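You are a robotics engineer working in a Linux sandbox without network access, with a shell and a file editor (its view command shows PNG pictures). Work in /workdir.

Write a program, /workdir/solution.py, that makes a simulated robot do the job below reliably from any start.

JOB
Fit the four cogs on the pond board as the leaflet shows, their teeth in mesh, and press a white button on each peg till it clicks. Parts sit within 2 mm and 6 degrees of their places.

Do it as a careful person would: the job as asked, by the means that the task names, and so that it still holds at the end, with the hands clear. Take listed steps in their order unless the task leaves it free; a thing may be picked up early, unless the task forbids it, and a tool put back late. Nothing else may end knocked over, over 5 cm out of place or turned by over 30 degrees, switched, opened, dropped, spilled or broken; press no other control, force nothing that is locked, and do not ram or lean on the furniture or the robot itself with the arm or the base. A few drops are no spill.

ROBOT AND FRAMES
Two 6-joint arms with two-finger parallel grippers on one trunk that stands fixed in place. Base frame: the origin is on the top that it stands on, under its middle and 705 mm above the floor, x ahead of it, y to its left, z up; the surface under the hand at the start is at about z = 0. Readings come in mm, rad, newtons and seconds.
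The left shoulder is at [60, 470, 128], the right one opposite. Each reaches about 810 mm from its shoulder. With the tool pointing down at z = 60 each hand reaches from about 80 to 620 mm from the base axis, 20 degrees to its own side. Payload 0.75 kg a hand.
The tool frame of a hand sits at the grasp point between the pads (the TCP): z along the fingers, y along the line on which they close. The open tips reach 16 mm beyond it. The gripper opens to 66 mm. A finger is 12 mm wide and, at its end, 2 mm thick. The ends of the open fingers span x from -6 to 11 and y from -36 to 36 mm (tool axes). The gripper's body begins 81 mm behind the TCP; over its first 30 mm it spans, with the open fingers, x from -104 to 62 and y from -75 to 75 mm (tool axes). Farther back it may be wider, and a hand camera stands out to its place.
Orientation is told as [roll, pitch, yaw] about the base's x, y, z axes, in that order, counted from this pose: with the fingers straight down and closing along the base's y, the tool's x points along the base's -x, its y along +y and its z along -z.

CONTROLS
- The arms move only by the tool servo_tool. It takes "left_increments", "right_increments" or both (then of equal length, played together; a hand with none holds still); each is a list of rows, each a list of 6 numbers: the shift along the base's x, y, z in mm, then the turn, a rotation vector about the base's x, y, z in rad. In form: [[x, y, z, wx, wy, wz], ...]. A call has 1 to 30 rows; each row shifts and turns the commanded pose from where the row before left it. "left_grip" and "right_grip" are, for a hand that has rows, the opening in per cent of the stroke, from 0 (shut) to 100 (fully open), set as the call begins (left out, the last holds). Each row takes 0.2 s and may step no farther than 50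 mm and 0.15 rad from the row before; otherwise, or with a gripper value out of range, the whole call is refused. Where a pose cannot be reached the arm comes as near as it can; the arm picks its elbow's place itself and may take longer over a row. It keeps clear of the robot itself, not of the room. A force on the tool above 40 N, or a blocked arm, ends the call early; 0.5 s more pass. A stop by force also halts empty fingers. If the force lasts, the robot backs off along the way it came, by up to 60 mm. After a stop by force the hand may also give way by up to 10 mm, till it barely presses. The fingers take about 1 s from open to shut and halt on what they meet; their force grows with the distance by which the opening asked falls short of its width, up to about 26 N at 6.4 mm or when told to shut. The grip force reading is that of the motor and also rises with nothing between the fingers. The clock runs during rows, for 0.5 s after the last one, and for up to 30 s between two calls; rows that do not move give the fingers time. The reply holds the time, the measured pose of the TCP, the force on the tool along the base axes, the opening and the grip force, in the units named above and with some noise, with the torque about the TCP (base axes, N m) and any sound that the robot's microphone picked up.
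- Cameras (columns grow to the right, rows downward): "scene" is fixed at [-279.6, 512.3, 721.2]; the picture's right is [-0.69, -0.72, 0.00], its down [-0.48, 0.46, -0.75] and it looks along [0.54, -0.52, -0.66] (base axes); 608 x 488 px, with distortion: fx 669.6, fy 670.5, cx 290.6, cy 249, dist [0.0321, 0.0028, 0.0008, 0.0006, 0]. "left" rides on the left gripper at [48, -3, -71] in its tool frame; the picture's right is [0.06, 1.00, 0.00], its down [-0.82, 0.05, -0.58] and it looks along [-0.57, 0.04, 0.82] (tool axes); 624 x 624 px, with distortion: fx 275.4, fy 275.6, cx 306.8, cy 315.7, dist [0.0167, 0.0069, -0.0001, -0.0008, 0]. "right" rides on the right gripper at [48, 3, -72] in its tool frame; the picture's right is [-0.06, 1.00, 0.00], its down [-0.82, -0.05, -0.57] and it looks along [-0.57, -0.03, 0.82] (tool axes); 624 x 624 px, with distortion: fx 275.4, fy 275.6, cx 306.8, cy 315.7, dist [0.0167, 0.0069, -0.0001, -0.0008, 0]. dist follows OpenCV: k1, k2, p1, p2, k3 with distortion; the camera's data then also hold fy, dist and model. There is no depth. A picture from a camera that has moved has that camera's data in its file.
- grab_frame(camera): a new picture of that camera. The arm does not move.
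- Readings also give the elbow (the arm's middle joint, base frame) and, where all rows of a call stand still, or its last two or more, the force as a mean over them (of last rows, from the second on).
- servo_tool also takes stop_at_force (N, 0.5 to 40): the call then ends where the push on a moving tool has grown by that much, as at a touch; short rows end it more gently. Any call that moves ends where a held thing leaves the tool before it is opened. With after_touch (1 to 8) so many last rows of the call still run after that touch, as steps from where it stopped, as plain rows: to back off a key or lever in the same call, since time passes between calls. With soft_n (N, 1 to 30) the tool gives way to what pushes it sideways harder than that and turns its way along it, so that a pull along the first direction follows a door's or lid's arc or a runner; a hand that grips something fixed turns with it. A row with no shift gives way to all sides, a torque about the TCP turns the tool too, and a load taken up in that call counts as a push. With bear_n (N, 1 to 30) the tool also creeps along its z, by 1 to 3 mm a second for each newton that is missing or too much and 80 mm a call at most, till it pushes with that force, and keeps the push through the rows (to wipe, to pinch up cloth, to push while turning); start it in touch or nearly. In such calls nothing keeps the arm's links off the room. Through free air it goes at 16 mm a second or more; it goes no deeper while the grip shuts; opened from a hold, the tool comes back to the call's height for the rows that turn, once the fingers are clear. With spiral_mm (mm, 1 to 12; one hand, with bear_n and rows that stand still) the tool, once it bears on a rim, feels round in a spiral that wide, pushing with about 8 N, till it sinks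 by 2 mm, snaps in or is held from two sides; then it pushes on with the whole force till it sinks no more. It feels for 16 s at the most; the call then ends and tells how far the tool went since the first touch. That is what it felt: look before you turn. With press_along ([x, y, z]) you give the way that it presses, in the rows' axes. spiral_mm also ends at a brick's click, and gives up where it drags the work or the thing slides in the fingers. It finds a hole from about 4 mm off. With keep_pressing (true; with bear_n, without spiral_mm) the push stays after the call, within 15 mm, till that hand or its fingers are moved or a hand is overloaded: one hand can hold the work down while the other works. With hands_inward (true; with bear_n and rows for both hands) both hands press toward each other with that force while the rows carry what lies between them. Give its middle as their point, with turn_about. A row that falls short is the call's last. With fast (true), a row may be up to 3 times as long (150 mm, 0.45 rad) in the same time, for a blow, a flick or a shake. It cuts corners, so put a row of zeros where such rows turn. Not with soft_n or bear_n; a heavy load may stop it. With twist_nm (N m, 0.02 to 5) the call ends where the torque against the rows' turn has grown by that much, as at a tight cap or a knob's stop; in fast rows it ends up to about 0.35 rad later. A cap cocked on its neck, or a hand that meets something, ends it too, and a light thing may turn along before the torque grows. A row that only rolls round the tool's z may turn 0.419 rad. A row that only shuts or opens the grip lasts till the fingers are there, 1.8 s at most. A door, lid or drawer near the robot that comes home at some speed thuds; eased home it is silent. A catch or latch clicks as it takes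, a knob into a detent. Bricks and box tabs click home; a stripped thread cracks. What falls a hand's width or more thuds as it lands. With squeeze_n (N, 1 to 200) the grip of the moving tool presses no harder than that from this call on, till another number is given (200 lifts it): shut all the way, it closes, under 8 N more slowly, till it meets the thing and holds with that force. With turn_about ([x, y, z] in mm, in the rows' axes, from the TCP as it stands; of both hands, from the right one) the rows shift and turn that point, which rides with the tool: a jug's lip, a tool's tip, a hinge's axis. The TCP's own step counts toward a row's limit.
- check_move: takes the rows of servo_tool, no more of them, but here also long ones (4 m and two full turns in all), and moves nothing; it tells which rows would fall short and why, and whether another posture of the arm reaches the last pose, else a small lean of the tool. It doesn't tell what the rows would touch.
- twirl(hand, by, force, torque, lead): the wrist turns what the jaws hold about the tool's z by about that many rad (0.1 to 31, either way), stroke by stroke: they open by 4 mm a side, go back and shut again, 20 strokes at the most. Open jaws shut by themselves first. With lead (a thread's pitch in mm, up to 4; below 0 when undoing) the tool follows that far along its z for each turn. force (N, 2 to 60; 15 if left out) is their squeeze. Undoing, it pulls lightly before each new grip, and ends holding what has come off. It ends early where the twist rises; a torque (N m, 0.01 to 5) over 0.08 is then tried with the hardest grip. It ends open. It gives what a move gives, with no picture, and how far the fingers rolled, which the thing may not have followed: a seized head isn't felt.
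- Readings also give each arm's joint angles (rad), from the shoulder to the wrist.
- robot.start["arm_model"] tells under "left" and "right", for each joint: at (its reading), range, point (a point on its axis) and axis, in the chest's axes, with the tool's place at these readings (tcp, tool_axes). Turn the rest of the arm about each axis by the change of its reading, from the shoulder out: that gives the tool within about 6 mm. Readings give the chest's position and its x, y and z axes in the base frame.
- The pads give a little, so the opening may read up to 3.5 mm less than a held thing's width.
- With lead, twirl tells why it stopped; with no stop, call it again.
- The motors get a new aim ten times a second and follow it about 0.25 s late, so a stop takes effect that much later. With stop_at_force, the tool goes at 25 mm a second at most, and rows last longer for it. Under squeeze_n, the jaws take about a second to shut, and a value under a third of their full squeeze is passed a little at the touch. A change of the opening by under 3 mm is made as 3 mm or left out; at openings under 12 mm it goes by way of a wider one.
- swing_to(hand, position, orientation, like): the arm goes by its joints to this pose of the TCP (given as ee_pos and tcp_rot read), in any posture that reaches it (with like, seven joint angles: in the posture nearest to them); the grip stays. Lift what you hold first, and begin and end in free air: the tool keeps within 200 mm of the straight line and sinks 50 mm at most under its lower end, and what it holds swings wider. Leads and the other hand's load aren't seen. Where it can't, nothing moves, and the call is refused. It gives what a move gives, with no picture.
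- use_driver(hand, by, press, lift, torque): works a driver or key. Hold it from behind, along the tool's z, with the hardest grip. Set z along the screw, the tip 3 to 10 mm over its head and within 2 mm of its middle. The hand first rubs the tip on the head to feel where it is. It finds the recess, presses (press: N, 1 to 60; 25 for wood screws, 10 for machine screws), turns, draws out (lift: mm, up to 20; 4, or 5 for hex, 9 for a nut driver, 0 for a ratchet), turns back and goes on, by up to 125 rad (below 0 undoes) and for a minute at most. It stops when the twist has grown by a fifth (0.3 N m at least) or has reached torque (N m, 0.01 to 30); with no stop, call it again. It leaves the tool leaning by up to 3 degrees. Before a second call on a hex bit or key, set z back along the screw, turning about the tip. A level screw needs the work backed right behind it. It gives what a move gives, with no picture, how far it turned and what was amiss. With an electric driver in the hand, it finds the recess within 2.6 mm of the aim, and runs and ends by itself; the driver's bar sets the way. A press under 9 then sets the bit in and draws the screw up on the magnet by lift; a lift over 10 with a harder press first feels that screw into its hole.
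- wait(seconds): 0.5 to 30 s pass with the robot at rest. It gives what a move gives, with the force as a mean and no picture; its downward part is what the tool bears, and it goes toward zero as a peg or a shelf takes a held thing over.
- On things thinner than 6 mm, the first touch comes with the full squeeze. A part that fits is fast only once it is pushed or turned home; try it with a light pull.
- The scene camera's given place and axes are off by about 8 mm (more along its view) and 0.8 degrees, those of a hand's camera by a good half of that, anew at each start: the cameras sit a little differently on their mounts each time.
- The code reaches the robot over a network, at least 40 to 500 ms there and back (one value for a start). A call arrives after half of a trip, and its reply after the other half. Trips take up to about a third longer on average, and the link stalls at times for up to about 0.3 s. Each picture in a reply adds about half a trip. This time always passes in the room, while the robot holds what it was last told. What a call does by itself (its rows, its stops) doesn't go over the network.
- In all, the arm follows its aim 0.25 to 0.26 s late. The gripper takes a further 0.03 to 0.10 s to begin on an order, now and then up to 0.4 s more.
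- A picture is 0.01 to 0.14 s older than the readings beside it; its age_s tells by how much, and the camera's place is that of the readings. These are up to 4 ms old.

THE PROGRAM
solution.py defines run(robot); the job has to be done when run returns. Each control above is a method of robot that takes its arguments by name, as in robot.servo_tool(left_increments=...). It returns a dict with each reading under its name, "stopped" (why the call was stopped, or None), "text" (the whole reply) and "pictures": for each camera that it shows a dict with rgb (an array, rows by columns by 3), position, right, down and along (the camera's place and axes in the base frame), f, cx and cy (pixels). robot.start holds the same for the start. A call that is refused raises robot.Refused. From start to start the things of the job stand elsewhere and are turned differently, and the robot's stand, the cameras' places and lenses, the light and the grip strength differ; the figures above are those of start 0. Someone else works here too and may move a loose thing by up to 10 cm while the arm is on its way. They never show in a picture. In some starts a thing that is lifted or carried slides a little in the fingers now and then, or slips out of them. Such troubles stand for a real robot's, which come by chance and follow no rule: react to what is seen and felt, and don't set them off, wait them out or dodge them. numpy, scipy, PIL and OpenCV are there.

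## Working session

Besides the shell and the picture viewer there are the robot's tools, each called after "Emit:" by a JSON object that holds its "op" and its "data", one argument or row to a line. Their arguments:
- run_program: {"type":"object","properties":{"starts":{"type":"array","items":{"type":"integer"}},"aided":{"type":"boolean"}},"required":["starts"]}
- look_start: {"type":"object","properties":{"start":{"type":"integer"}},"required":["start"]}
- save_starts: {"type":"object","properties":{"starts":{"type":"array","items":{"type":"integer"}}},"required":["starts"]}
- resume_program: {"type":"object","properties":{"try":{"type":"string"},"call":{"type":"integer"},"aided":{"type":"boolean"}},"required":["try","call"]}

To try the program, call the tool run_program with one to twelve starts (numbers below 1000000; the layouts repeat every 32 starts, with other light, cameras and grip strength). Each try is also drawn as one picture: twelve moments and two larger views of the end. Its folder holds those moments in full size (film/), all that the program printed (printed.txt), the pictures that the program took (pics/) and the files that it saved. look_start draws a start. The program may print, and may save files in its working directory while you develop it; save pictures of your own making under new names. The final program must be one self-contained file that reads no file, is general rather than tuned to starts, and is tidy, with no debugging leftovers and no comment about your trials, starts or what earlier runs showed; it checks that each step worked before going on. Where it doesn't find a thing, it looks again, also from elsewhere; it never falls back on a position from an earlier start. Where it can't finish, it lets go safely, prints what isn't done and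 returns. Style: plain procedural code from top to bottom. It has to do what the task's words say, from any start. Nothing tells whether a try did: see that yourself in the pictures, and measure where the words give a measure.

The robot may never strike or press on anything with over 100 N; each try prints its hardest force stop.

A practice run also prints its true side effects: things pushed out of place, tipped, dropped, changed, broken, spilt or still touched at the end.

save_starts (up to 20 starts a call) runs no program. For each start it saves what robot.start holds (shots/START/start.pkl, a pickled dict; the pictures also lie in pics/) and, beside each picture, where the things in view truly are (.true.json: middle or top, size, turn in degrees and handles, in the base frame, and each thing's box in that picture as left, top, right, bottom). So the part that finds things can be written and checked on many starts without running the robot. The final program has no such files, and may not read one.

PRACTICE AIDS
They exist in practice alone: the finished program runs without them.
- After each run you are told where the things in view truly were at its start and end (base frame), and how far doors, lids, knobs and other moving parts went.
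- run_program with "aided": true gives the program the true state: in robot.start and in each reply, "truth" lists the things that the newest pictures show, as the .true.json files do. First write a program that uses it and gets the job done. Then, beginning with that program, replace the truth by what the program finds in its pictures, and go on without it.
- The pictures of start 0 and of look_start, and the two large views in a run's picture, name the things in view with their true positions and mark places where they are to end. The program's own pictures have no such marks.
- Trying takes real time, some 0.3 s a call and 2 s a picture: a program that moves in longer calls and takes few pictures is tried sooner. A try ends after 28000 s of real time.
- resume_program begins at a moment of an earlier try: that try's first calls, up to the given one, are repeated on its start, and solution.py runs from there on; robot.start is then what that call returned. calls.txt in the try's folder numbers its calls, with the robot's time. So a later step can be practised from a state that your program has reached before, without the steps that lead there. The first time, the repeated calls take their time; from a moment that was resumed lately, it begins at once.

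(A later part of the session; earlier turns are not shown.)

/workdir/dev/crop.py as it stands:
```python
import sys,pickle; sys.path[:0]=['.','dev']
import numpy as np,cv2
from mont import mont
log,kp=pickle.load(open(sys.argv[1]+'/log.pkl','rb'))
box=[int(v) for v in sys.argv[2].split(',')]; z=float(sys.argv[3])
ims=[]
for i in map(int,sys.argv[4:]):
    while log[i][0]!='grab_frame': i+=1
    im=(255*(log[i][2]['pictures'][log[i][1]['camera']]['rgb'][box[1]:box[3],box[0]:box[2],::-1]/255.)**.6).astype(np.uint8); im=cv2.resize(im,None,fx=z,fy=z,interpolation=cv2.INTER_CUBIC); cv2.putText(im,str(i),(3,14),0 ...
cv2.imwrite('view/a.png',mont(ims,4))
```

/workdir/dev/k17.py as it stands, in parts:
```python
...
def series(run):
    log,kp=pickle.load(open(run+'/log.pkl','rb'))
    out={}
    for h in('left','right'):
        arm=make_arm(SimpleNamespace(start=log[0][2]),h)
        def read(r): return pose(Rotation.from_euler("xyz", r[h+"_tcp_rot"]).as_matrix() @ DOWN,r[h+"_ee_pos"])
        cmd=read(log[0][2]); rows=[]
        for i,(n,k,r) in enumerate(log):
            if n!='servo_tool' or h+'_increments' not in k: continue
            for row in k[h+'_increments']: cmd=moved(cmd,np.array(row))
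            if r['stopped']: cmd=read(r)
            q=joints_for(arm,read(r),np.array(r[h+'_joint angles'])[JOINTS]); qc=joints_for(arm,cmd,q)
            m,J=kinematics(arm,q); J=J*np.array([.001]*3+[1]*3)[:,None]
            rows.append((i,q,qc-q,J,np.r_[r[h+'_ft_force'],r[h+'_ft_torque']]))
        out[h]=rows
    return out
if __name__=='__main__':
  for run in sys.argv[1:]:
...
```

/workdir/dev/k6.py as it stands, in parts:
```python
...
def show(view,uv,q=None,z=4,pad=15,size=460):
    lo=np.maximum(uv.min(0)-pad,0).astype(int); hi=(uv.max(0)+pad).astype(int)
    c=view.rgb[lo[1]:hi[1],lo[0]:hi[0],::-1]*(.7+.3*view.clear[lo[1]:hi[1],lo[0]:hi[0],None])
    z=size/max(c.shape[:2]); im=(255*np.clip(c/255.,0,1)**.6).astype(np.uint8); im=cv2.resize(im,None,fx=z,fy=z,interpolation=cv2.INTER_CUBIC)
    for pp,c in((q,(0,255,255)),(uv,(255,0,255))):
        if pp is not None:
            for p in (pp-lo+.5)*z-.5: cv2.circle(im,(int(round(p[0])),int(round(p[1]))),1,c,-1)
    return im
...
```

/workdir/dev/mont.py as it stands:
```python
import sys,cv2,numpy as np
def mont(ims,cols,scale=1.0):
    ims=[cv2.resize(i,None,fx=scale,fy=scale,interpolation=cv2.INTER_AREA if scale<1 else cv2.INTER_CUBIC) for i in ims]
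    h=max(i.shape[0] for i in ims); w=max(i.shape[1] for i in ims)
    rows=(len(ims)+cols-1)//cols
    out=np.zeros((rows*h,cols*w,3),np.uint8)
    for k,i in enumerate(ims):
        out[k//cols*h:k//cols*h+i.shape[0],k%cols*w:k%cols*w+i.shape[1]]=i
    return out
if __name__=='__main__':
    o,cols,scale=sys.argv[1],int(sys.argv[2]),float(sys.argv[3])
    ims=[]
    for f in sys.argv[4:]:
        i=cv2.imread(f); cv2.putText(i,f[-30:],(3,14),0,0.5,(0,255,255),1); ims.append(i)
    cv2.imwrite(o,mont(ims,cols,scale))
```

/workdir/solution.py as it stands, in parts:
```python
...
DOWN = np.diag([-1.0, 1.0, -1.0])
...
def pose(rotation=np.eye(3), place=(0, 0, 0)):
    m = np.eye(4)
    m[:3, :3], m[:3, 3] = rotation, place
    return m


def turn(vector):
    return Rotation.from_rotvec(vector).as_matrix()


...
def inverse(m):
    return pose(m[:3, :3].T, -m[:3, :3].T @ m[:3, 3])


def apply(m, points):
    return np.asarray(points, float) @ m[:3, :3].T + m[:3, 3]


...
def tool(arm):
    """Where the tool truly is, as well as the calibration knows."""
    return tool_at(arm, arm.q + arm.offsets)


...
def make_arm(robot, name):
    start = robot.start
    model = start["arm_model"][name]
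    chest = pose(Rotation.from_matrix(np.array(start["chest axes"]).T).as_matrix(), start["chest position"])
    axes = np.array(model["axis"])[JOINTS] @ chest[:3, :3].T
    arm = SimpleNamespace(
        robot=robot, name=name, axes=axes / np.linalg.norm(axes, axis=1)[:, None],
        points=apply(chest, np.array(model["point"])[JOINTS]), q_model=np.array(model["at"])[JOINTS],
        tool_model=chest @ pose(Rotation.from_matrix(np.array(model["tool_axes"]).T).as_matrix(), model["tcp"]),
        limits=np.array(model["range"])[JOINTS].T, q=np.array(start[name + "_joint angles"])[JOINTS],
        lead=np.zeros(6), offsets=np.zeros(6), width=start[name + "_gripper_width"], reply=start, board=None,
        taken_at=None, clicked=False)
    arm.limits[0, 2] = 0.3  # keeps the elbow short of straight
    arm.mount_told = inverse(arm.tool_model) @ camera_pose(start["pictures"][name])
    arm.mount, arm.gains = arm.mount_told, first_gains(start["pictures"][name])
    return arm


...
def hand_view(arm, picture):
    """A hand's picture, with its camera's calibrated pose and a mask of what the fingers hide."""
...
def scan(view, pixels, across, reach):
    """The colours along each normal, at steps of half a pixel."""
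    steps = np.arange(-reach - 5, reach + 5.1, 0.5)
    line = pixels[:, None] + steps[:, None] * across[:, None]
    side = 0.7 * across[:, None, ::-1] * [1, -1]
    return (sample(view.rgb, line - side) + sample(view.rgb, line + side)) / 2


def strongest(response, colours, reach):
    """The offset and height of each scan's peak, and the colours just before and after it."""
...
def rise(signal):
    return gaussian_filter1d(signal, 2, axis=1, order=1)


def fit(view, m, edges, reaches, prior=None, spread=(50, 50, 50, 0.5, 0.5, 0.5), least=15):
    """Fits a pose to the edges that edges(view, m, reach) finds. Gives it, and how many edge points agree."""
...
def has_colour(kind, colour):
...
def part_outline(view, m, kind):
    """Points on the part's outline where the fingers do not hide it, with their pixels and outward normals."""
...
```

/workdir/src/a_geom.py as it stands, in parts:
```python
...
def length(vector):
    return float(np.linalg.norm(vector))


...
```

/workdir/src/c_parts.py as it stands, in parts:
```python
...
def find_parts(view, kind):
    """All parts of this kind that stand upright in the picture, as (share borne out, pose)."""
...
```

Emit:
{"op": "run_program", "data": {
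  "starts": [1,2,5,24],
  "aided": true
}}

```text
start 1: the program crashed; ended at 281 s after 251 calls; force stops 0; side effects: cog base is still touched; cog button does not stay where it was left; picture: runs/011_start1/film.png
truly, at the start (base frame, mm): cog board middle [290.0, 42.0, 26.0], turned -91.0 degrees; red cog middle [317.0, 355.0, 20.0], turned 73.0 degrees; yellow cog middle [252.0, -139.0, 18.0], turned 19.0 degrees; blue cog middle [339.0, -184.0, 18.0], turned 63.0 degrees; green cog middle [312.0, 240.0, 18.0], turned 35.0 degrees; peg button middle [230.0, 355.0, 15.0], turned -97.0 degrees; peg button middle [227.0, 295.0, 15.0], turned -97.0 degrees; peg button middle [226.0, 235.0, 15.0], turned -97.0 degrees; peg button middle [257.0, -213.0, 15.0], turned -91.0 degrees; wooden play tray middle [294.0, -172.0, 7.0], turned -91.0 degrees; leaflet middle [568.0, -9.0, 133.0], turned -98.0 degrees; wooden play tray middle [277.0, 319.0, 7.0], turned -97.0 degrees; teal fish ball middle [478.0, 384.0, 52.0], turned -90.0 degrees; green stacking ring middle [365.0, -315.0, 9.0], turned -90.0 degrees; green and orange spiky ball middle [579.0, 369.0, 59.0], turned 11.0 degrees; orange stacking ring middle [500.0, -325.0, 43.0], turned -90.0 degrees
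truly, at the end (base frame, mm): cog board middle [292.0, 44.0, 32.0], turned -91.0 degrees; red cog middle [317.0, 355.0, 20.0], turned 73.0 degrees; yellow cog middle [252.0, -139.0, 18.0], turned 19.0 degrees; blue cog middle [339.0, -184.0, 18.0], turned 63.0 degrees; green cog middle [312.0, 240.0, 18.0], turned 35.0 degrees; peg button middle [230.0, 355.0, 15.0], turned -97.0 degrees; peg button middle [263.0, 60.0, 30.0], turned -94.0 degrees; peg button middle [282.0, 98.0, 59.0], turned -169.0 degrees; peg button middle [257.0, -213.0, 15.0], turned -91.0 degrees; blue stacking ring middle [285.0, -370.0, 9.0], turned -90.0 degrees; red cube block middle [330.0, -440.0, 16.0], turned -90.0 degrees; blue cylinder block middle [308.0, -493.0, 19.0], turned -73.0 degrees; green stacking ring middle [365.0, -315.0, 9.0], turned -90.0 degrees; wooden play tray middle [294.0, -172.0, 7.0], turned -91.0 degrees; yellow triangle block middle [335.0, -543.0, 19.0], turned -56.0 degrees; leaflet middle [568.0, -9.0, 133.0], turned -98.0 degrees
truly, parts that move: shape sorter lid turns from 0 (shut) to 115 (open) degrees: -0 at the start, -0 to -0 on the way, -0 at the end; top grey drawer slides from 0 (shut) to 296 (open) mm: 0 at the start, 0 to 0 on the way, 0 at the end
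 0.97 [ 3.8   0.22 17.22] [ 0.07 -0.03 -0.1  -0.01  0.01 -0.  ]
[185] DROP 2.2 3 rel [-0.26 -2.41  0.85] held [ 3.8   0.22 17.22] before [282.0, 94.0, 61.0] 0 after [279.0, 94.0, 56.0] 42 FAIL
[193] parts white [(np.float64(0.93), [236.6, 354.2, 7.0]), (np.float64(0.9), [233.8, 293.3, 6.7])]
[193] plan [  0.     0.   -29.03]
[196] parts white [(np.float64(0.93), [234.2, 293.8, 7.9]), (np.float64(0.9), [236.9, 354.4, 7.8])]
[198] at grasp [-0.7   0.54 -0.14] [ 2.3  -0.58 18.86]
[199] width 17.0
[201] held 1.0 [ 1.7   0.24 18.67] [-0.6   0.24 -0.19  0.04 -0.01 -0.  ]
[205] board 529 [-0.45  0.45  0.26 -0.05  0.09 -0.03]
[205] held 0.97 [ 1.64  0.15 18.73] [-0.06 -0.1   0.06  0.05 -0.01  0.  ]
[213] board 473 [ 0.29 -0.11 -0.23  0.    0.06 -0.03]
[213] held 0.98 [ 1.71  0.26 18.63] [ 0.07  0.11 -0.1  -0.   -0.01  0.  ]
[215] DROP 2.2 0 rel [ 0.82 -0.48 -0.22] held [ 1.71  0.26 18.63] before [314.0, 47.0, 60.0] 0 after [313.0, 48.0, 54.0] 0 OK
[220] held 0.95 [ 2.97  0.19 17.79] [-0.2   0.19 -1.33  0.02  0.05  0.  ]
[222] board 526 [-0.49  0.02 -0.24 -0.02  0.04  0.01]
[222] held 0.98 [ 3.11  0.18 17.57] [ 0.14 -0.   -0.22 -0.02 -0.01 -0.  ]
[227] board 476 [0.37 0.03 0.2  0.02 0.02 0.02]
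[227] held 0.93 [ 3.09  0.23 17.52] [-0.02  0.05 -0.05  0.03 -0.02 -0.  ]
[229] DROP 2.2 1 rel [0.56 1.23 2.29] held [ 3.09  0.23 17.52] before [314.0, 49.0, 62.0] 0 after [313.0, 48.0, 54.0] 0 OK
[234] held 0.95 [ 2.43  0.17 17.21] [-0.12  0.17 -1.15 -0.03  0.05 -0.  ]
[236] board 530 [-0.09 -0.03 -0.22  0.02 -0.01 -0.04]
[236] held 0.98 [ 2.46  0.28 17.01] [ 0.03  0.11 -0.21 -0.   -0.    0.  ]
[243] board 516 [ 0.03  0.03  0.03 -0.01  0.01  0.01]
[243] held 0.95 [ 2.55  0.28 16.89] [ 0.09 -0.   -0.12 -0.01 -0.   -0.  ]
[245] DROP 2.2 2 rel [-3.24 -0.52  0.96] held [ 2.55  0.28 16.89] before [310.0, 49.0, 61.0] 0 after [284.0, 97.0, 54.0] 0 OK
[251] held 0.17 [ 3.6   0.42 18.13] [ 0.14  0.42 -0.33 -0.01  0.02 -0.  ]
Traceback (most recent call last):
  File "solution.py", line 1127, in run
    try: _run(r)
         ~~~~^^^
  File "solution.py", line 1100, in run
    held = see_held(look(arm), 'white', held)
  File "solution.py", line 857, in see_held
    raise Trouble("the part is not seen in the fingers")
<run_path>.Trouble: the part is not seen in the fingers

start 2: the program ran to its end; ended at 205 s after 156 calls; force stops 0; side effects: none; picture: runs/011_start2/film.png
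truly, at the start (base frame, mm): cog board middle [319.0, 95.0, 26.0], turned -96.0 degrees; red cog middle [311.0, 408.0, 20.0], turned 80.0 degrees; yellow cog middle [251.0, -93.0, 18.0], turned 20.0 degrees; blue cog middle [339.0, -137.0, 18.0], turned 64.0 degrees; green cog middle [319.0, 293.0, 18.0], turned 42.0 degrees; peg button middle [225.0, 399.0, 15.0], turned -90.0 degrees; peg button middle [229.0, 339.0, 15.0], turned -90.0 degrees; peg button middle [234.0, 279.0, 15.0], turned -90.0 degrees; peg button middle [257.0, -167.0, 15.0], turned -90.0 degrees; wooden play tray middle [293.0, -125.0, 7.0], turned -90.0 degrees; teal fish ball middle [478.0, 434.0, 52.0], turned -90.0 degrees; wooden play tray middle [275.0, 369.0, 7.0], turned -90.0 degrees; leaflet middle [527.0, 67.0, 133.0], turned -94.0 degrees; green and orange spiky ball middle [579.0, 419.0, 59.0], turned 11.0 degrees; pink and blue spiky ball middle [536.0, 519.0, 59.0], turned 13.0 degrees; clear scalloped dish middle [531.0, 458.0, 15.0], turned -90.0 degrees
truly, at the end (base frame, mm): cog board middle [320.0, 94.0, 26.0], turned -96.0 degrees; red cog middle [311.0, 408.0, 20.0], turned 80.0 degrees; yellow cog middle [251.0, -93.0, 18.0], turned 20.0 degrees; blue cog middle [339.0, -137.0, 18.0], turned 64.0 degrees; green cog middle [319.0, 293.0, 18.0], turned 42.0 degrees; peg button middle [225.0, 399.0, 15.0], turned -90.0 degrees; peg button middle [349.0, 129.0, 27.0], turned -153.0 degrees; peg button middle [359.0, 111.0, 27.0], turned -140.0 degrees; peg button middle [257.0, -167.0, 15.0], turned -90.0 degrees; red cube block middle [330.0, -390.0, 16.0], turned -90.0 degrees; blue stacking ring middle [285.0, -320.0, 9.0], turned -90.0 degrees; blue cylinder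 block middle [308.0, -443.0, 19.0], turned -73.0 degrees; leaflet middle [527.0, 67.0, 133.0], turned -94.0 degrees; green stacking ring middle [365.0, -265.0, 9.0], turned -90.0 degrees; shape sorter lid middle [463.0, -465.0, 89.0], turned to -0.0 degrees (shut 0.0, open 115.0); green hexagon block middle [308.0, -549.0, 19.0], turned -39.0 degrees
truly, parts that move: shape sorter lid turns from 0 (shut) to 115 (open) degrees: -0 at the start, -0 to -0 on the way, -0 at the end; top grey drawer slides from 0 (shut) to 296 (open) mm: 0 at the start, 0 to 0 on the way, 0 at the end
 -0.02 -0.01]
[65] held 1.0 [ 3.04 -0.06 18.37] [ 0.02  0.   -0.06  0.02 -0.01 -0.  ]
[71] board 420 [-0.53 -0.19 -0.08 -0.01  0.01 -0.03]
[71] held 0.97 [ 3.07 -0.08 18.31] [ 0.03 -0.03 -0.06  0.04 -0.01  0.  ]
[73] DROP 1 0 rel [ 2.89 -0.22  3.14] held [ 3.07 -0.08 18.31] before [319.0, 147.0, 64.0] 1 after [357.0, 113.0, 27.0] 90 FAIL
[81] parts white [(np.float64(0.96), [216.5, 405.8, 5.5]), (np.float64(0.92), [220.8, 345.5, 5.5])]
[81] plan [  0.     0.   -25.28]
[84] parts white [(np.float64(0.97), [220.2, 344.7, 5.7]), (np.float64(0.93), [215.9, 404.9, 5.8]), (np.float64(0.28), [144.4, 433.0, 6.0])]
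[86] at grasp [-0.38  0.11 -0.29] [ 2.49 -0.16 18.72]
[87] width 16.6
[89] held 1.0 [ 2.42 -0.06 18.63] [-0.07 -0.06 -0.1   0.06 -0.01 -0.01]
[93] board 441 [ 0.11 -0.11 -0.07  0.   -0.    0.02]
[93] held 0.82 [ 2.33 -0.12 18.84] [-0.09 -0.06  0.21 -0.03 -0.03 -0.  ]
[97] board 418 [ 0.11  0.17 -0.27 -0.   -0.01 -0.03]
[97] held 1.0 [ 2.24 -0.05 19.13] [-0.09  0.07  0.29  0.05 -0.03 -0.  ]
[99] DROP 1 1 rel [-0.54  0.36  1.28] held [ 2.24 -0.05 19.13] before [317.0, 149.0, 62.0] 0 after [317.0, 149.0, 54.0] 0 OK
[104] held 0.78 [ 3.45 -0.11 17.29] [ 0.51 -0.11 -1.58 -0.07  0.09  0.  ]
[106] board 427 [ 0.3  -0.28  0.29  0.01 -0.    0.06]
[106] held 0.97 [ 3.4   0.02 17.5 ] [-0.05  0.13  0.22  0.08 -0.03 -0.  ]
[114] board 397 [-0.4   0.01 -0.27 -0.    0.01 -0.03]
[114] held 1.0 [ 3.35 -0.01 17.59] [-0.05 -0.03  0.09  0.08 -0.02  0.01]
[116] DROP 1 2 rel [0.75 1.33 1.85] held [ 3.35 -0.01 17.59] before [318.0, 149.0, 63.0] 0 after [317.0, 149.0, 54.0] 0 OK
[122] held 0.86 [ 1.55 -0.02 16.84] [-1.01 -0.02 -1.8   0.03  0.09  0.01]
[124] board 429 [ 0.54  0.15  0.36 -0.01 -0.01 -0.01]
[124] held 0.79 [ 1.72 -0.11 16.39] [ 0.17 -0.09 -0.46 -0.07  0.01  0.  ]
[132] board 410 [-0.38  0.05  0.12  0.   -0.01 -0.01]
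[132] held 0.97 [ 1.66 -0.02 16.62] [-0.06  0.1   0.23  0.01 -0.03  0.01]
[134] DROP 1.6 3 rel [-1.37 -0.59 -0.43] held [ 1.66 -0.02 16.62] before [316.0, 148.0, 60.0] 0 after [317.0, 149.0, 54.0] 0 OK
[139] held 0.7 [ 2.67 -0.08 17.09] [-0.15 -0.08 -1.61 -0.02  0.08  0.  ]
[141] board 437 [ 0.07 -0.26 -0.09 -0.   -0.01  0.02]
[141] held 0.79 [ 2.7  -0.09 16.97] [ 0.04 -0.01 -0.12 -0.06 -0.01 -0.  ]
[149] board 397 [-0.15  0.13 -0.44 -0.    0.01 -0.02]
[149] held 0.81 [ 2.7  -0.08 17.01] [-0.    0.01  0.05 -0.03 -0.02 -0.  ]
[151] DROP 1.6 0 rel [2.16 0.23 1.67] held [ 2.7  -0.08 17.01] before [319.0, 147.0, 62.0] 0 after [349.0, 129.0, 27.0] 162 FAIL

start 5: the program crashed; ended at 197 s after 192 calls; force stops 0; side effects: none; picture: runs/011_start5/film.png
truly, at the start (base frame, mm): cog board middle [237.0, 53.0, 26.0], turned -5.0 degrees; red cog middle [325.0, 334.0, 20.0], turned 78.0 degrees; yellow cog middle [242.0, -109.0, 18.0], turned 23.0 degrees; blue cog middle [332.0, -149.0, 18.0], turned 67.0 degrees; green cog middle [330.0, 218.0, 18.0], turned 40.0 degrees; peg button middle [238.0, 326.0, 15.0], turned -92.0 degrees; peg button middle [240.0, 266.0, 15.0], turned -92.0 degrees; peg button middle [244.0, 206.0, 15.0], turned -92.0 degrees; peg button middle [251.0, -182.0, 15.0], turned -87.0 degrees; wooden play tray middle [285.0, -139.0, 7.0], turned -87.0 degrees; leaflet middle [559.0, -4.0, 133.0], turned -87.0 degrees; wooden play tray middle [287.0, 295.0, 7.0], turned -92.0 degrees; green stacking ring middle [365.0, -315.0, 9.0], turned -90.0 degrees; yellow stacking ring middle [500.0, -325.0, 61.0], turned -90.0 degrees; ring stacker middle [500.0, -325.0, 72.0], turned -90.0 degrees; blue stacking ring middle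 [285.0, -370.0, 9.0], turned -90.0 degrees
truly, at the end (base frame, mm): 
truly, parts that move: shape sorter lid turns from 0 (shut) to 115 (open) degrees: -0 at the start, -0 to -0 on the way, -0 at the end; top grey drawer slides from 0 (shut) to 296 (open) mm: 0 at the start, 0 to 0 on the way, 0 at the end
2.05  0.43 17.3 ] [ 0.06  0.03 -0.13  0.09 -0.05  0.  ]
[130] board 478 [-0.14  0.09 -0.45 -0.01  0.02 -0.03]
[130] held 0.98 [ 2.13  0.4  17.15] [ 0.08 -0.03 -0.15  0.06 -0.04  0.  ]
[132] DROP 1.6 1 rel [-0.33  1.67  1.56] held [ 2.13  0.4  17.15] before [234.0, 78.0, 62.0] 0 after [233.0, 76.0, 54.0] 0 OK
[137] held 0.98 [ 2.81  0.39 17.77] [-0.33  0.39 -1.39  0.04  0.05  0.01]
[139] board 502 [ 0.21 -0.27  0.17  0.   -0.01  0.04]
[139] held 0.95 [ 2.94  0.39 17.51] [ 0.13  0.   -0.25  0.05 -0.01  0.  ]
[147] board 481 [-0.1  -0.08 -0.16 -0.01  0.   -0.03]
[147] held 0.97 [ 2.93  0.41 17.51] [-0.01  0.03 -0.    0.07 -0.04 -0.  ]
[149] DROP 1.6 2 rel [-1.8   0.14  0.13] held [ 2.93  0.41 17.51] before [232.0, 77.0, 60.0] 0 after [234.0, 76.0, 54.0] 0 OK
[153] held 0.97 [ 2.58  0.44 17.9 ] [ 0.18  0.44 -1.15  0.07  0.02  0.  ]
[155] board 507 [-0.   -0.03  0.06  0.01 -0.02  0.02]
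[155] held 0.97 [ 2.75  0.36 17.58] [ 0.17 -0.08 -0.32  0.08 -0.03 -0.  ]
[160] board 484 [-0.1   0.09  0.1  -0.    0.01  0.01]
[160] held 0.98 [ 2.72  0.4  17.61] [-0.02  0.04  0.03  0.08 -0.05 -0.  ]
[162] DROP 1.6 3 rel [-0.47 -1.68  0.57] held [ 2.72  0.4  17.61] before [232.0, 75.0, 61.0] 0 after [244.0, 206.0, 15.0] 0 FAIL
[170] parts white [(np.float64(0.93), [246.3, 211.8, 6.1]), (np.float64(0.89), [240.0, 332.9, 6.4])]
[170] plan [  0.     0.   -33.23]
[173] parts white [(np.float64(0.94), [245.9, 211.6, 6.9]), (np.float64(0.81), [240.1, 333.6, 5.5])]
[175] at grasp [-0.01  0.05 -0.06] [ 2.98 -0.07 18.94]
[176] width 16.8
[178] held 1.0 [ 2.69  0.31 18.74] [-0.28  0.31 -0.19  0.12 -0.05 -0.  ]
[182] board 511 [ 0.02 -0.24 -0.3   0.    0.   -0.01]
[182] held 0.97 [ 2.48  0.42 19.24] [-0.21  0.11  0.5   0.12 -0.08 -0.  ]
[190] board 490 [ 0.02  0.54  0.29 -0.    0.01  0.02]
[190] held 0.97 [ 2.43  0.46 19.3 ] [-0.06  0.03  0.06  0.1  -0.06 -0.  ]
Traceback (most recent call last):
  File "solution.py", line 1127, in run
    try: _run(r)
         ~~~~^^^
  File "solution.py", line 1087, in run
    t = truth_button(arm, on_peg(arm, peg, 40)[:3, 3])
  File "solution.py", line 1055, in truth_button
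    b = min([t for t in r['truth'] if 'button' in t['name']], key=lambda t: np.linalg.norm(np.array(t['centre']) - place))
ValueError: min() iterable argument is empty

start 24: the program ran to its end; ended at 151 s after 139 calls; force stops 0; side effects: none; picture: runs/011_start24/film.png
truly, at the start (base frame, mm): cog board middle [327.0, 141.0, 26.0], turned -98.0 degrees; red cog middle [309.0, 467.0, 20.0], turned 78.0 degrees; yellow cog middle [268.0, -45.0, 18.0], turned 20.0 degrees; blue cog middle [356.0, -88.0, 18.0], turned 64.0 degrees; green cog middle [314.0, 352.0, 18.0], turned 40.0 degrees; peg button middle [223.0, 461.0, 15.0], turned -92.0 degrees; peg button middle [225.0, 401.0, 15.0], turned -92.0 degrees; peg button middle [228.0, 340.0, 15.0], turned -92.0 degrees; peg button middle [274.0, -119.0, 15.0], turned -90.0 degrees; wooden play tray middle [310.0, -77.0, 7.0], turned -90.0 degrees; wooden play tray middle [272.0, 429.0, 7.0], turned -92.0 degrees; teal fish ball middle [478.0, 484.0, 52.0], turned -90.0 degrees; green stacking ring middle [365.0, -215.0, 9.0], turned -90.0 degrees; blue stacking ring middle [285.0, -270.0, 9.0], turned -90.0 degrees; leaflet middle [596.0, 127.0, 133.0], turned -89.0 degrees; yellow stacking ring middle [500.0, -225.0, 61.0], turned -90.0 degrees
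truly, at the end (base frame, mm): cog board middle [327.0, 141.0, 26.0], turned -98.0 degrees; red cog middle [309.0, 467.0, 20.0], turned 78.0 degrees; yellow cog middle [268.0, -45.0, 18.0], turned 20.0 degrees; blue cog middle [356.0, -88.0, 18.0], turned 64.0 degrees; green cog middle [314.0, 352.0, 18.0], turned 40.0 degrees; peg button middle [223.0, 461.0, 15.0], turned -92.0 degrees; peg button middle [282.0, 231.0, 27.0], turned 82.0 degrees; peg button middle [274.0, -119.0, 15.0], turned -90.0 degrees; blue cylinder block middle [308.0, -393.0, 19.0], turned -73.0 degrees; red cube block middle [330.0, -340.0, 16.0], turned -90.0 degrees; yellow triangle block middle [335.0, -443.0, 19.0], turned -56.0 degrees; green hexagon block middle [308.0, -499.0, 19.0], turned -39.0 degrees; blue stacking ring middle [285.0, -270.0, 9.0], turned -90.0 degrees; shape sorter lid middle [463.0, -415.0, 89.0], turned to -0.0 degrees (shut 0.0, open 115.0); shape sorter box middle [465.0, -415.0, 43.0], turned -90.0 degrees; green stacking ring middle [365.0, -215.0, 9.0], turned -90.0 degrees
truly, parts that move: shape sorter lid turns from 0 (shut) to 115 (open) degrees: -0 at the start, -0 to -0 on the way, -0 at the end; top grey drawer slides from 0 (shut) to 296 (open) mm: 0 at the start, 0 to 0 on the way, 0 at the end
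9  0.  ]
[59] board 459 [-0.06  0.27  0.04 -0.02 -0.   -0.01]
[59] held 1.0 [ 2.88  0.25 17.75] [-0.01  0.02 -0.03  0.02 -0.    0.  ]
[67] board 403 [-0.03 -0.15  0.01  0.01  0.01  0.  ]
[67] held 1.0 [ 2.83  0.24 17.92] [-0.05 -0.01  0.17 -0.   -0.03  0.01]
[69] DROP 1 2 rel [ 0.07 -0.7  -0.11] held [ 2.83  0.24 17.92] before [325.0, 195.0, 61.0] 1 after [326.0, 196.0, 54.0] 0 OK
[75] held 1.0 [ 4.18  0.18 18.93] [ 0.05  0.18 -0.83  0.05  0.07  0.  ]
[77] board 468 [ 0.34 -0.42 -0.1   0.   -0.01 -0.04]
[77] held 1.0 [ 4.23  0.2  18.82] [ 0.05  0.02 -0.11  0.03  0.01  0.  ]
[81] board 411 [-0.37  0.07  0.19  0.01  0.01 -0.  ]
[81] held 1.0 [ 4.19  0.2  18.96] [-0.04 -0.    0.13 -0.01 -0.02  0.  ]
[83] DROP 1 3 rel [-0.08 -1.09 -0.22] held [ 4.19  0.2  18.96] before [325.0, 194.0, 61.0] 0 after [428.0, 317.0, 9.0] 90 FAIL
[91] parts white [(np.float64(0.91), [224.9, 457.9, 6.2]), (np.float64(0.88), [225.7, 397.3, 6.4])]
[91] plan [  0.     0.   -22.94]
[93] parts white [(np.float64(0.92), [225.8, 397.3, 6.8]), (np.float64(0.88), [225.0, 457.6, 6.9])]
[95] at grasp [ 0.28 -0.2  -0.05] [ 3.27  0.27 18.95]
[96] width 16.8
[98] held 1.0 [ 2.39  0.2  18.93] [-0.88  0.2  -0.03  0.04 -0.   -0.  ]
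[102] board 442 [ 0.14 -0.14 -0.29 -0.   -0.01  0.01]
[102] held 1.0 [ 2.35  0.21 19.05] [-0.04  0.01  0.13 -0.   -0.01  0.  ]
[105] board 411 [-0.06 -0.16  0.16 -0.   -0.01 -0.03]
[105] held 1.0 [ 2.3   0.22 19.18] [-0.05  0.01  0.13 -0.01 -0.02  0.01]
[107] DROP 1 0 rel [ 0.79 -0.01  0.47] held [ 2.3   0.22 19.18] before [327.0, 194.0, 61.0] 0 after [327.0, 195.0, 54.0] 0 OK
[111] held 0.96 [ 2.82  0.18 18.29] [-0.24  0.18 -1.31  0.01  0.1   0.  ]
[113] board 447 [ 0.25 -0.04  0.07 -0.    0.01  0.02]
[113] held 1.0 [ 2.82  0.17 18.25] [ 0.   -0.01 -0.03 -0.   -0.01  0.  ]
[119] board 405 [-0.42  0.25 -0.17  0.    0.01 -0.02]
[119] held 1.0 [ 2.81  0.2  18.34] [-0.01  0.03  0.09  0.01 -0.01 -0.  ]
[121] DROP 1.6 1 rel [0.15 1.17 1.07] held [ 2.81  0.2  18.34] before [326.0, 196.0, 62.0] 0 after [326.0, 195.0, 54.0] 0 OK
[126] held 0.96 [ 2.36  0.22 17.28] [-0.91  0.22 -1.35 -0.01  0.09  0.01]
[128] board 444 [ 0.44 -0.22  0.02 -0.01 -0.    0.04]
[128] held 1.0 [ 2.36  0.22 17.24] [ 0.    0.   -0.05 -0.03 -0.01  0.01]
[132] board 399 [-0.19 -0.11  0.23  0.01  0.   -0.01]
[132] held 1.0 [ 2.4   0.29 17.2 ] [ 0.04  0.07 -0.03 -0.03 -0.01  0.  ]
[134] DROP 1.6 2 rel [-2.12  0.37  1.47] held [ 2.4   0.29 17.2 ] before [324.0, 196.0, 62.0] 0 after [282.0, 231.0, 27.0] 90 FAIL
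```

```bash
cd /workdir; grep -h DROP runs/011_start*/printed.txt | sed 's/  */ /g'; python dev/crop.py runs/011_start1 230,180,390,340 2.4 45 50 53 56 183 185 187 189; ls runs/011_start1/pics | head -3
```

```text
[46] DROP 0 3 rel [-0.39 -0.1 0.29] held [ 2.38 0.24 19.5 ] before [282.0, 95.0, 61.0] 0 after [283.0, 96.0, 54.0] 0 OK
[60] DROP 1 3 rel [ 0.86 -1.1 0.15] held [ 2.3 0.29 15.68] before [283.0, 94.0, 60.0] 0 after [284.0, 96.0, 54.0] 0 OK
[76] DROP 1 0 rel [ 0.95 -0.23 1.77] held [ 3.92 0.21 18.19] before [284.0, 95.0, 62.0] 0 after [283.0, 96.0, 54.0] 0 OK
[91] DROP 1 1 rel [0.71 1.59 0.71] held [ 1.88 0.27 17.34] before [285.0, 97.0, 61.0] 0 after [284.0, 96.0, 54.0] 0 OK
[108] DROP 1 2 rel [-1.38 0.63 0.5 ] held [ 3.1 0.26 17.8 ] before [283.0, 97.0, 61.0] 0 after [284.0, 95.0, 54.0] 0 OK
[123] DROP 1.6 3 rel [-0.8 -1.27 0.57] held [ 4.1 0.2 17.68] before [282.0, 94.0, 61.0] 0 after [284.0, 96.0, 54.0] 0 OK
[139] DROP 1.6 0 rel [ 1.61 -0.32 1.41] held [ 3.07 0.29 17.54] before [285.0, 95.0, 62.0] 0 after [284.0, 97.0, 54.0] 0 OK
[154] DROP 1.6 1 rel [-0.38 1.55 0.55] held [ 2.54 0.23 17.74] before [284.0, 98.0, 61.0] 1 after [284.0, 97.0, 54.0] 0 OK
[171] DROP 1.6 2 rel [-1.49 0.61 0.32] held [ 3.63 0.27 17.48] before [283.0, 98.0, 60.0] 0 after [284.0, 96.0, 54.0] 0 OK
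[185] DROP 2.2 3 rel [-0.26 -2.41 0.85] held [ 3.8 0.22 17.22] before [282.0, 94.0, 61.0] 0 after [279.0, 94.0, 56.0] 42 FAIL
[215] DROP 2.2 0 rel [ 0.82 -0.48 -0.22] held [ 1.71 0.26 18.63] before [314.0, 47.0, 60.0] 0 after [313.0, 48.0, 54.0] 0 OK
[229] DROP 2.2 1 rel [0.56 1.23 2.29] held [ 3.09 0.23 17.52] before [314.0, 49.0, 62.0] 0 after [313.0, 48.0, 54.0] 0 OK
[245] DROP 2.2 2 rel [-3.24 -0.52 0.96] held [ 2.55 0.28 16.89] before [310.0, 49.0, 61.0] 0 after [284.0, 97.0, 54.0] 0 OK
[44] DROP 0 3 rel [-0.61 -0.47 1.3 ] held [ 2.99 -0.05 18.47] before [316.0, 148.0, 62.0] 1 after [317.0, 149.0, 54.0] 0 OK
[59] DROP 1 3 rel [-0.07 -0.88 0.99] held [ 3.88 -0.04 16.55] before [317.0, 148.0, 61.0] 0 after [317.0, 149.0, 54.0] 0 OK
[73] DROP 1 0 rel [ 2.89 -0.22 3.14] held [ 3.07 -0.08 18.31] before [319.0, 147.0, 64.0] 1 after [357.0, 113.0, 27.0] 90 FAIL
[99] DROP 1 1 rel [-0.54 0.36 1.28] held [ 2.24 -0.05 19.13] before [317.0, 149.0, 62.0] 0 after [317.0, 149.0, 54.0] 0 OK
[116] DROP 1 2 rel [0.75 1.33 1.85] held [ 3.35 -0.01 17.59] before [318.0, 149.0, 63.0] 0 after [317.0, 149.0, 54.0] 0 OK
[134] DROP 1.6 3 rel [-1.37 -0.59 -0.43] held [ 1.66 -0.02 16.62] before [316.0, 148.0, 60.0] 0 after [317.0, 149.0, 54.0] 0 OK
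[151] DROP 1.6 0 rel [2.16 0.23 1.67] held [ 2.7 -0.08 17.01] before [319.0, 147.0, 62.0] 0 after [349.0, 129.0, 27.0] 162 FAIL
[40] DROP 0 1 rel [-0.19 0.37 1.03] held [ 2.17 0.17 19.7 ] before [326.0, 196.0, 62.0] 0 after [326.0, 196.0, 54.0] 0 OK
[53] DROP 1 1 rel [0.04 1.42 0.65] held [ 3.97 0.2 17.29] before [326.0, 197.0, 61.0] 0 after [326.0, 196.0, 54.0] 0 OK
[69] DROP 1 2 rel [ 0.07 -0.7 -0.11] held [ 2.83 0.24 17.92] before [325.0, 195.0, 61.0] 1 after [326.0, 196.0, 54.0] 0 OK
[83] DROP 1 3 rel [-0.08 -1.09 -0.22] held [ 4.19 0.2 18.96] before [325.0, 194.0, 61.0] 0 after [428.0, 317.0, 9.0] 90 FAIL
[107] DROP 1 0 rel [ 0.79 -0.01 0.47] held [ 2.3 0.22 19.18] before [327.0, 194.0, 61.0] 0 after [327.0, 195.0, 54.0] 0 OK
[121] DROP 1.6 1 rel [0.15 1.17 1.07] held [ 2.81 0.2 18.34] before [326.0, 196.0, 62.0] 0 after [326.0, 195.0, 54.0] 0 OK
[134] DROP 1.6 2 rel [-2.12 0.37 1.47] held [ 2.4 0.29 17.2 ] before [324.0, 196.0, 62.0] 0 after [282.0, 231.0, 27.0] 90 FAIL
[45] DROP 0 0 rel [-0.28 0.03 1.46] held [ 1.63 0.41 18.31] before [233.0, 75.0, 62.0] 0 after [233.0, 75.0, 54.0] 0 OK
[58] DROP 1 0 rel [ 0.63 1.19 -0.51] held [ 3.79 0.37 18.3 ] before [234.0, 76.0, 60.0] 0 after [233.0, 76.0, 54.0] 0 OK
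[73] DROP 1 1 rel [0.8 1.35 0.63] held [ 2.56 0.4 17.26] before [234.0, 76.0, 61.0] 1 after [233.0, 76.0, 54.0] 0 OK
[85] DROP 1 2 rel [-0.99 0.3 1.17] held [ 3.97 0.35 17.58] before [232.0, 76.0, 62.0] 0 after [233.0, 76.0, 54.0] 0 OK
[101] DROP 1 3 rel [ 0.14 -0.46 1.94] held [ 1.95 0.41 17.18] before [233.0, 75.0, 62.0] 0 after [233.0, 76.0, 54.0] 0 OK
[117] DROP 1.6 0 rel [ 1.69 -0.37 1.29] held [ 1.98 0.42 18.58] before [234.0, 75.0, 62.0] 1 after [234.0, 76.0, 54.0] 0 OK
[132] DROP 1.6 1 rel [-0.33 1.67 1.56] held [ 2.13 0.4 17.15] before [234.0, 78.0, 62.0] 0 after [233.0, 76.0, 54.0] 0 OK
[149] DROP 1.6 2 rel [-1.8 0.14 0.13] held [ 2.93 0.41 17.51] before [232.0, 77.0, 60.0] 0 after [234.0, 76.0, 54.0] 0 OK
[162] DROP 1.6 3 rel [-0.47 -1.68 0.57] held [ 2.72 0.4 17.61] before [232.0, 75.0, 61.0] 0 after [244.0, 206.0, 15.0] 0 FAIL
000_left.json
000_left.png
000_right.json
```

View /workdir/view/a.png

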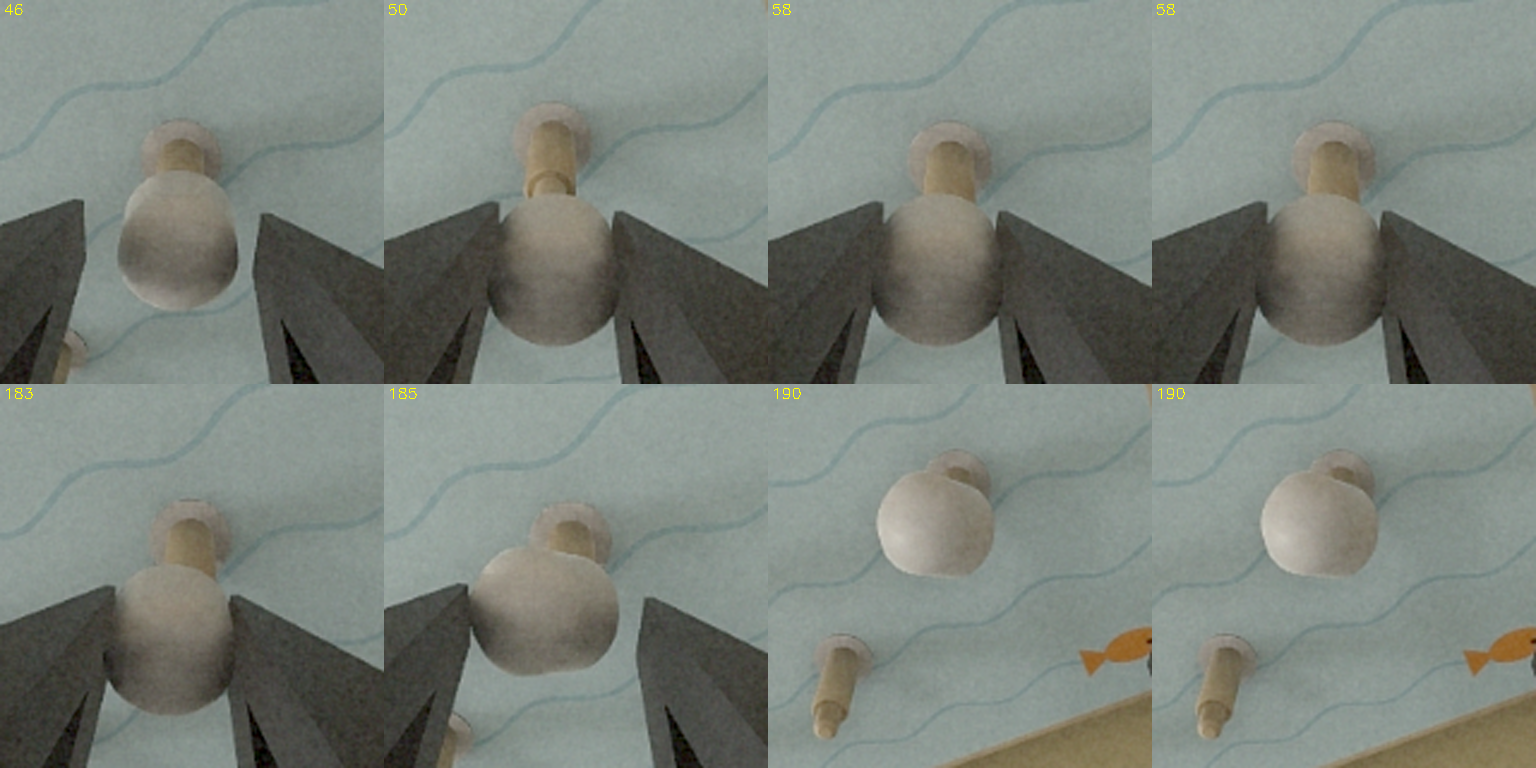

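```bash
cd /workdir && cat > dev/k18.py <<'E'
import sys,pickle,re; sys.path[:0]=['.','dev']
from solution import *
import solution as S
S.note=lambda *a:None
def views(run):
    log,kp=pickle.load(open(run+'/log.pkl','rb'))
    out={}
    for k in kp:
        if k[1]=='view':
            arm=SimpleNamespace(**k[3]); out[k[0]]=(arm,log[k[0]][2])
    return out
def edges_g(kind,g,w):
    def edges(view, m, reach):
        points, pixels, across = part_outline(view, m, kind)
        colours = scan(view, pixels, across, reach)
        own, step = has_colour(kind, gaussian_filter1d(colours, 1.5, axis=1)), rise(100/g*(colours/100)**g)
        border = np.roll(own, 5, 1)
        response = np.linalg.norm(step - w * step.mean(2, keepdims=True), axis=2)
        offset, height, _, _ = strongest(response * border, colours, reach)
        good = height > 0.4
        return points[good], (pixels + offset[:, None] * across)[good], across[good]
    return edges
if __name__=='__main__':
  for run in sys.argv[1:]:
    V=views(run); txt=open(run+'/printed.txt').read()
    for blk in txt.split('===== white')[1:]:
        H=re.findall(r'\[(\d+)\] held [\d.]+ \[([^\]]*)\]',blk)[:3]
        if len(H)<3: continue
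        s=blk.split('\n')[0][:13]
        for g,w in ((1,.7),(2.2,.7),(1,0),(2.2,0)):
            zs=[]
            for i,p in H:
                arm,r=V[int(i)]; v=hand_view(arm,r['pictures'][arm.name])
                m,n=fit(v,v.tool@pose(DOWN@turn([0,0,0]),np.array(p.split(),float)) if abs(v.tool[2,2])>.999 else pose(np.eye(3),apply(v.tool,np.array(p.split(),float))),edges_g('white',g,w),(4,3,2,2,2),spread=(9,9,9,.003,.003,.003),least=10)
                zs.append((inverse(v.tool)@m)[2,3])
            s+=f'  | {zs[0]:.1f} {zs[1]-zs[0]:+.1f} {zs[2]-zs[0]:+.1f}'
        print(run[-7:],s)
E
python dev/k18.py runs/010_start1 runs/010_start2 runs/010_start24 runs/010_start4
```

```text
_start1  right green   | 19.5 -0.3 -0.0  | 19.3 +0.2 +0.3  | 19.6 +0.1 -0.2  | 19.5 +0.4 +0.2
_start1  left red 0.9  | 18.1 -0.5 -0.8  | 17.9 -0.0 -0.2  | 18.2 -0.4 -0.8  | 18.1 -0.2 -0.5
_start1  left red 0.9  | 17.3 -0.4 -0.8  | 17.1 +0.1 -0.2  | 17.4 -0.4 -0.6  | 17.2 -0.0 -0.1
_start1  left red 0.9  | 19.3 -0.9 -1.2  | 19.1 -0.3 -0.4  | 19.4 -1.2 -1.3  | 19.3 -0.7 -0.6
_start1  left red 0.9  | 20.2 -0.6 -0.9  | 20.0 +0.1 +0.0  | 20.2 -0.9 -1.0  | 20.1 -0.4 -0.5
_start1  left red 0.9  | 19.0 -0.5 -0.9  | 18.9 +0.1 -0.2  | 19.2 -0.8 -1.1  | 19.1 -0.4 -0.5
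_start1  left yellow   | 19.1 -0.1 -0.4  | 18.8 +0.6 +0.2  | 19.1 +0.5 +0.0  | 18.9 +0.9 +0.3
_start1  left blue 0.  | 18.8 -1.0 -1.1  | 18.5 +0.1 +0.2  | 18.8 -1.1 -1.2  | 18.7 -0.6 -0.8
_start2  right green   | 18.6 -0.5 -0.4  | 18.5 +0.1 -0.1  | 18.9 +0.7 -0.7  | 18.8 +1.1 -0.4
_start2  left red 0.9  | 19.2 +0.2 +0.6  | 19.1 +0.3 +1.2  | 19.4 +0.3 +0.9  | 19.2 +0.3 +1.3
_start2  right green   | 18.4 -0.7 -0.4  | 18.3 +0.1 +0.1  | 19.0 -1.6 -0.9  | 18.8 -1.1 -0.4
_start2  left yellow   | 19.5 +0.1 -0.3  | 19.4 +0.6 +0.2  | 19.7 +0.3 -0.2  | 19.6 +0.5 -0.1
_start2  left blue 0.  | 20.0 -1.3 -1.3  | 19.7 -0.6 -0.5  | 20.0 -1.4 -1.4  | 19.8 -0.9 -0.8
start24  right green   | 16.3 -0.9 -1.0  | 16.2 +0.6 +0.4  | 17.3 +1.1 +1.2  | 16.8 +1.5 +1.6
start24  left red 0.8  | 18.8 -0.0 -2.1  | 18.5 +0.2 -1.0  | 18.9 +0.0 -2.4  | 18.7 +0.2 -1.7
start24  right green   | 16.4 -0.9 -1.3  | 16.3 +1.0 +1.5  | 17.2 +1.3 +0.9  | 16.8 +1.6 +1.4
start24  right green   | 17.5 -0.1 -0.5  | 17.4 +0.4 +0.4  | 18.5 -0.4 -1.8  | 17.9 +0.4 +0.6
start24  right green   | 17.1 -0.9 -0.6  | 17.1 +1.1 +0.5  | 18.1 +1.8 +1.4  | 17.7 +2.1 +2.1
start24  right green   | 16.2 -1.0 -0.1  | 16.1 +0.3 +0.5  | 16.8 +1.7 +1.7  | 16.6 +2.0 +1.9
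start24  right green   | 17.6 -0.8 +0.1  | 17.5 +0.7 +0.5  | 18.6 +1.1 -0.5  | 18.0 +1.7 +0.4
start24  right green   | 17.9 -0.2 -0.1  | 17.8 +0.3 -0.4  | 18.5 +0.0 -0.6  | 18.2 +0.4 -0.3
start24  left blue 0.  | 20.1 -0.1 -2.1  | 19.7 +0.6 -0.6  | 20.2 +0.4 -2.3  | 19.9 +0.7 -1.2
start24  left blue 0.  | 20.0 -1.9 -2.0  | 19.6 -0.5 -0.5  | 20.3 -2.2 -2.2  | 19.9 -1.1 -1.1
start24  left yellow   | 19.4 -0.0 -0.4  | 19.1 +0.8 +0.3  | 19.5 +0.8 +0.1  | 19.2 +1.2 +0.2
_start4  right green   | 18.6 -0.6 -0.0  | 18.5 +0.4 +0.3  | 18.9 +0.2 -0.3  | 18.7 +0.6 +0.2
_start4  left red 0.9  | 18.9 -0.4 -0.4  | 18.8 -0.1 -0.1  | 19.2 -0.3 -0.1  | 19.0 -0.0 +0.2
_start4  left yellow   | 18.6 -0.3 -0.2  | 18.4 +0.1 +0.4  | 18.7 -0.0 +0.0  | 18.5 +0.1 +0.3
_start4  left blue 0.  | 20.0 -1.4 -1.6  | 19.7 -0.2 -0.1  | 20.0 -1.4 -1.6  | 19.7 -0.5 -0.5
```

```bash
cd /workdir && cat runs/010_start24/printed.txt | sed 's/  */ /g' | sed -n '/^\[151\] =====/,/^\[177\]/p;/^\[272\] =====/,/^\[303\]/p' | cut -c1-150; cat > dev/k19.py <<'E'
import sys,pickle,re; sys.path[:0]=['.','dev']
from k18 import *
from k6 import show
from mont import mont
run=sys.argv[1]; V=views(run); txt=open(run+'/printed.txt').read(); ims=[]
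for i in map(int,sys.argv[2:]):
    arm,r=V[i]; v=hand_view(arm,r['pictures'][arm.name])
    p=re.findall(r'\[%d\] held [\d.]+ \[([^\]]*)\]'%i,txt)
    m=pose(np.eye(3),apply(v.tool,np.array(p[0].split(),float))) if p else min([m for s,m in find_parts(v,'white')],key=lambda m:length(m[:3,3]-v.tool[:3,3]))
    E=edges_g('white',2.2,.7)
    m,n=fit(v,m,E,(4,3,2,2,2),spread=(9,9,9,.003,.003,.003),least=10)
    m2,n2=fit(v,m,E,(4,3,2,2,2),spread=(9,9,9,.3,.3,.003),least=10)
    b=min([t for t in r['truth'] if 'button' in t['name']],key=lambda t:length(np.array(t['centre'])-m[:3,3]))
    print(i,n,(inverse(v.tool)@m)[:3,3],m[:3,3],'free',n2,(inverse(v.tool)@m2)[:3,3],np.degrees(m2[:2,2]),b['centre'],b['tilt'])
    P,uv,_=part_outline(v,m,'white'); ims.append(show(v,uv,E(v,m,2)[1],size=390))
cv2.imwrite('view/a.png',mont(ims,4))
E
grep -E "held" runs/010_start24/printed.txt | sed 's/  */ /g'| cut -c1-6 | head -40 | tr '\n' ' '
```

```text
[151] ===== white right green 0.98 [ 286.78 -132.22 6.54]
[157] parts white [(np.float64(0.88), [284.7, -132.2, 5.8])]
[157] plan [ 0. -18. 30.55]
[160] parts white [(np.float64(0.94), [284.1, -130.6, 6.3])]
[162] at grasp [-1.08 -0.54 -0.94] [ 4.6 0.58 19.21]
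[163] width 16.8
[165] held 0.95 [ 5.64 -0.07 16.59] [ 1.05 -0.07 -2.63 -0.02 0.09 0.01]
[169] board 174 [-0.67 -0.36 0.02 0.09 0.08 0.09]
[169] held 0.88 [ 6.12 -0.09 15.52] [ 0.47 -0.02 -1.06 -0. 0.03 0. ]
[171] board 134 [-0.17 0.25 0.1 0.03 0.04 -0.08]
[171] held 0.88 [ 6.23 -0.1 15.32] [ 0.11 -0.01 -0.21 0.02 0. -0. ]
[174] lag 29.0 [2.89 2.01 4.41] [ 0.88 -0.93 0.27] [6.3, 14.6, 14.1]
[175] board 119 [-0.28 0.2 -0.35 0.01 0.01 0.11]
[175] seat white 0.23 [-1.23 0.48 29.02] [-0.99 -0.2 ] 0.01
[176] lag 26.5 [2.87 1.85 6.83] [ 1.29 -1.11 0.15] [7.7, 16.1, 15.4]
[177] board 120 [ 0.08 0.29 -0.08 0.01 0. 0.01]
[272] ===== white right green 0.86 [ 281.72 -135.05 5.53]
[277] parts white [(np.float64(0.95), [282.0, -135.2, 5.6])]
[277] plan [ 0. -18. 30.57]
[280] parts white [(np.float64(0.86), [354.9, -116.3, 6.9])]
[280] plan [ 0. -18. 30.57]
[284] parts white [(np.float64(0.97), [355.6, -116.6, 6.0])]
[286] at grasp [ 0.41 -1.22 -0.31] [ 6.27 1.2 19.33]
[287] width 16.8
[289] held 0.93 [ 6.85 -0.05 16.69] [ 0.58 -0.05 -2.64 -0. 0.03 0.01]
[293] board 175 [ 0.5 -0.4 0.18 0. 0.02 -0.02]
[293] held 0.87 [ 7.31 -0.11 15.69] [ 0.46 -0.06 -1.01 -0.01 0.05 0.01]
[295] board 135 [-0.07 0.13 0.26 -0.01 0.01 -0.03]
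[295] held 0.83 [ 7.44 -0.11 15.25] [ 0.13 0. -0.44 -0.03 0.06 0.01]
[302] lag 29.0 [-1.02 0.11 5.12] [ 0.09 -0.48 0.25] [2.3, 5.9, 13.3]
[303] board 131 [ 0.11 0.34 -0.07 0.05 0.05 -0.09]
[49] h [54] h [56] h [78] h [82] h [84] h [108]  [112]  [114]  [136]  [140]  [142]  [165]  [169]  [171]  [179]  [191]  [199]  [208]  [240]  [244]  [246]  [289]  [293]  [295]  [307]  [318]  [325]  [334]  [365]  [369]  [371]  [382]  [389]  [401]  [413]  [446]  [450]  [452]  [461]  
```

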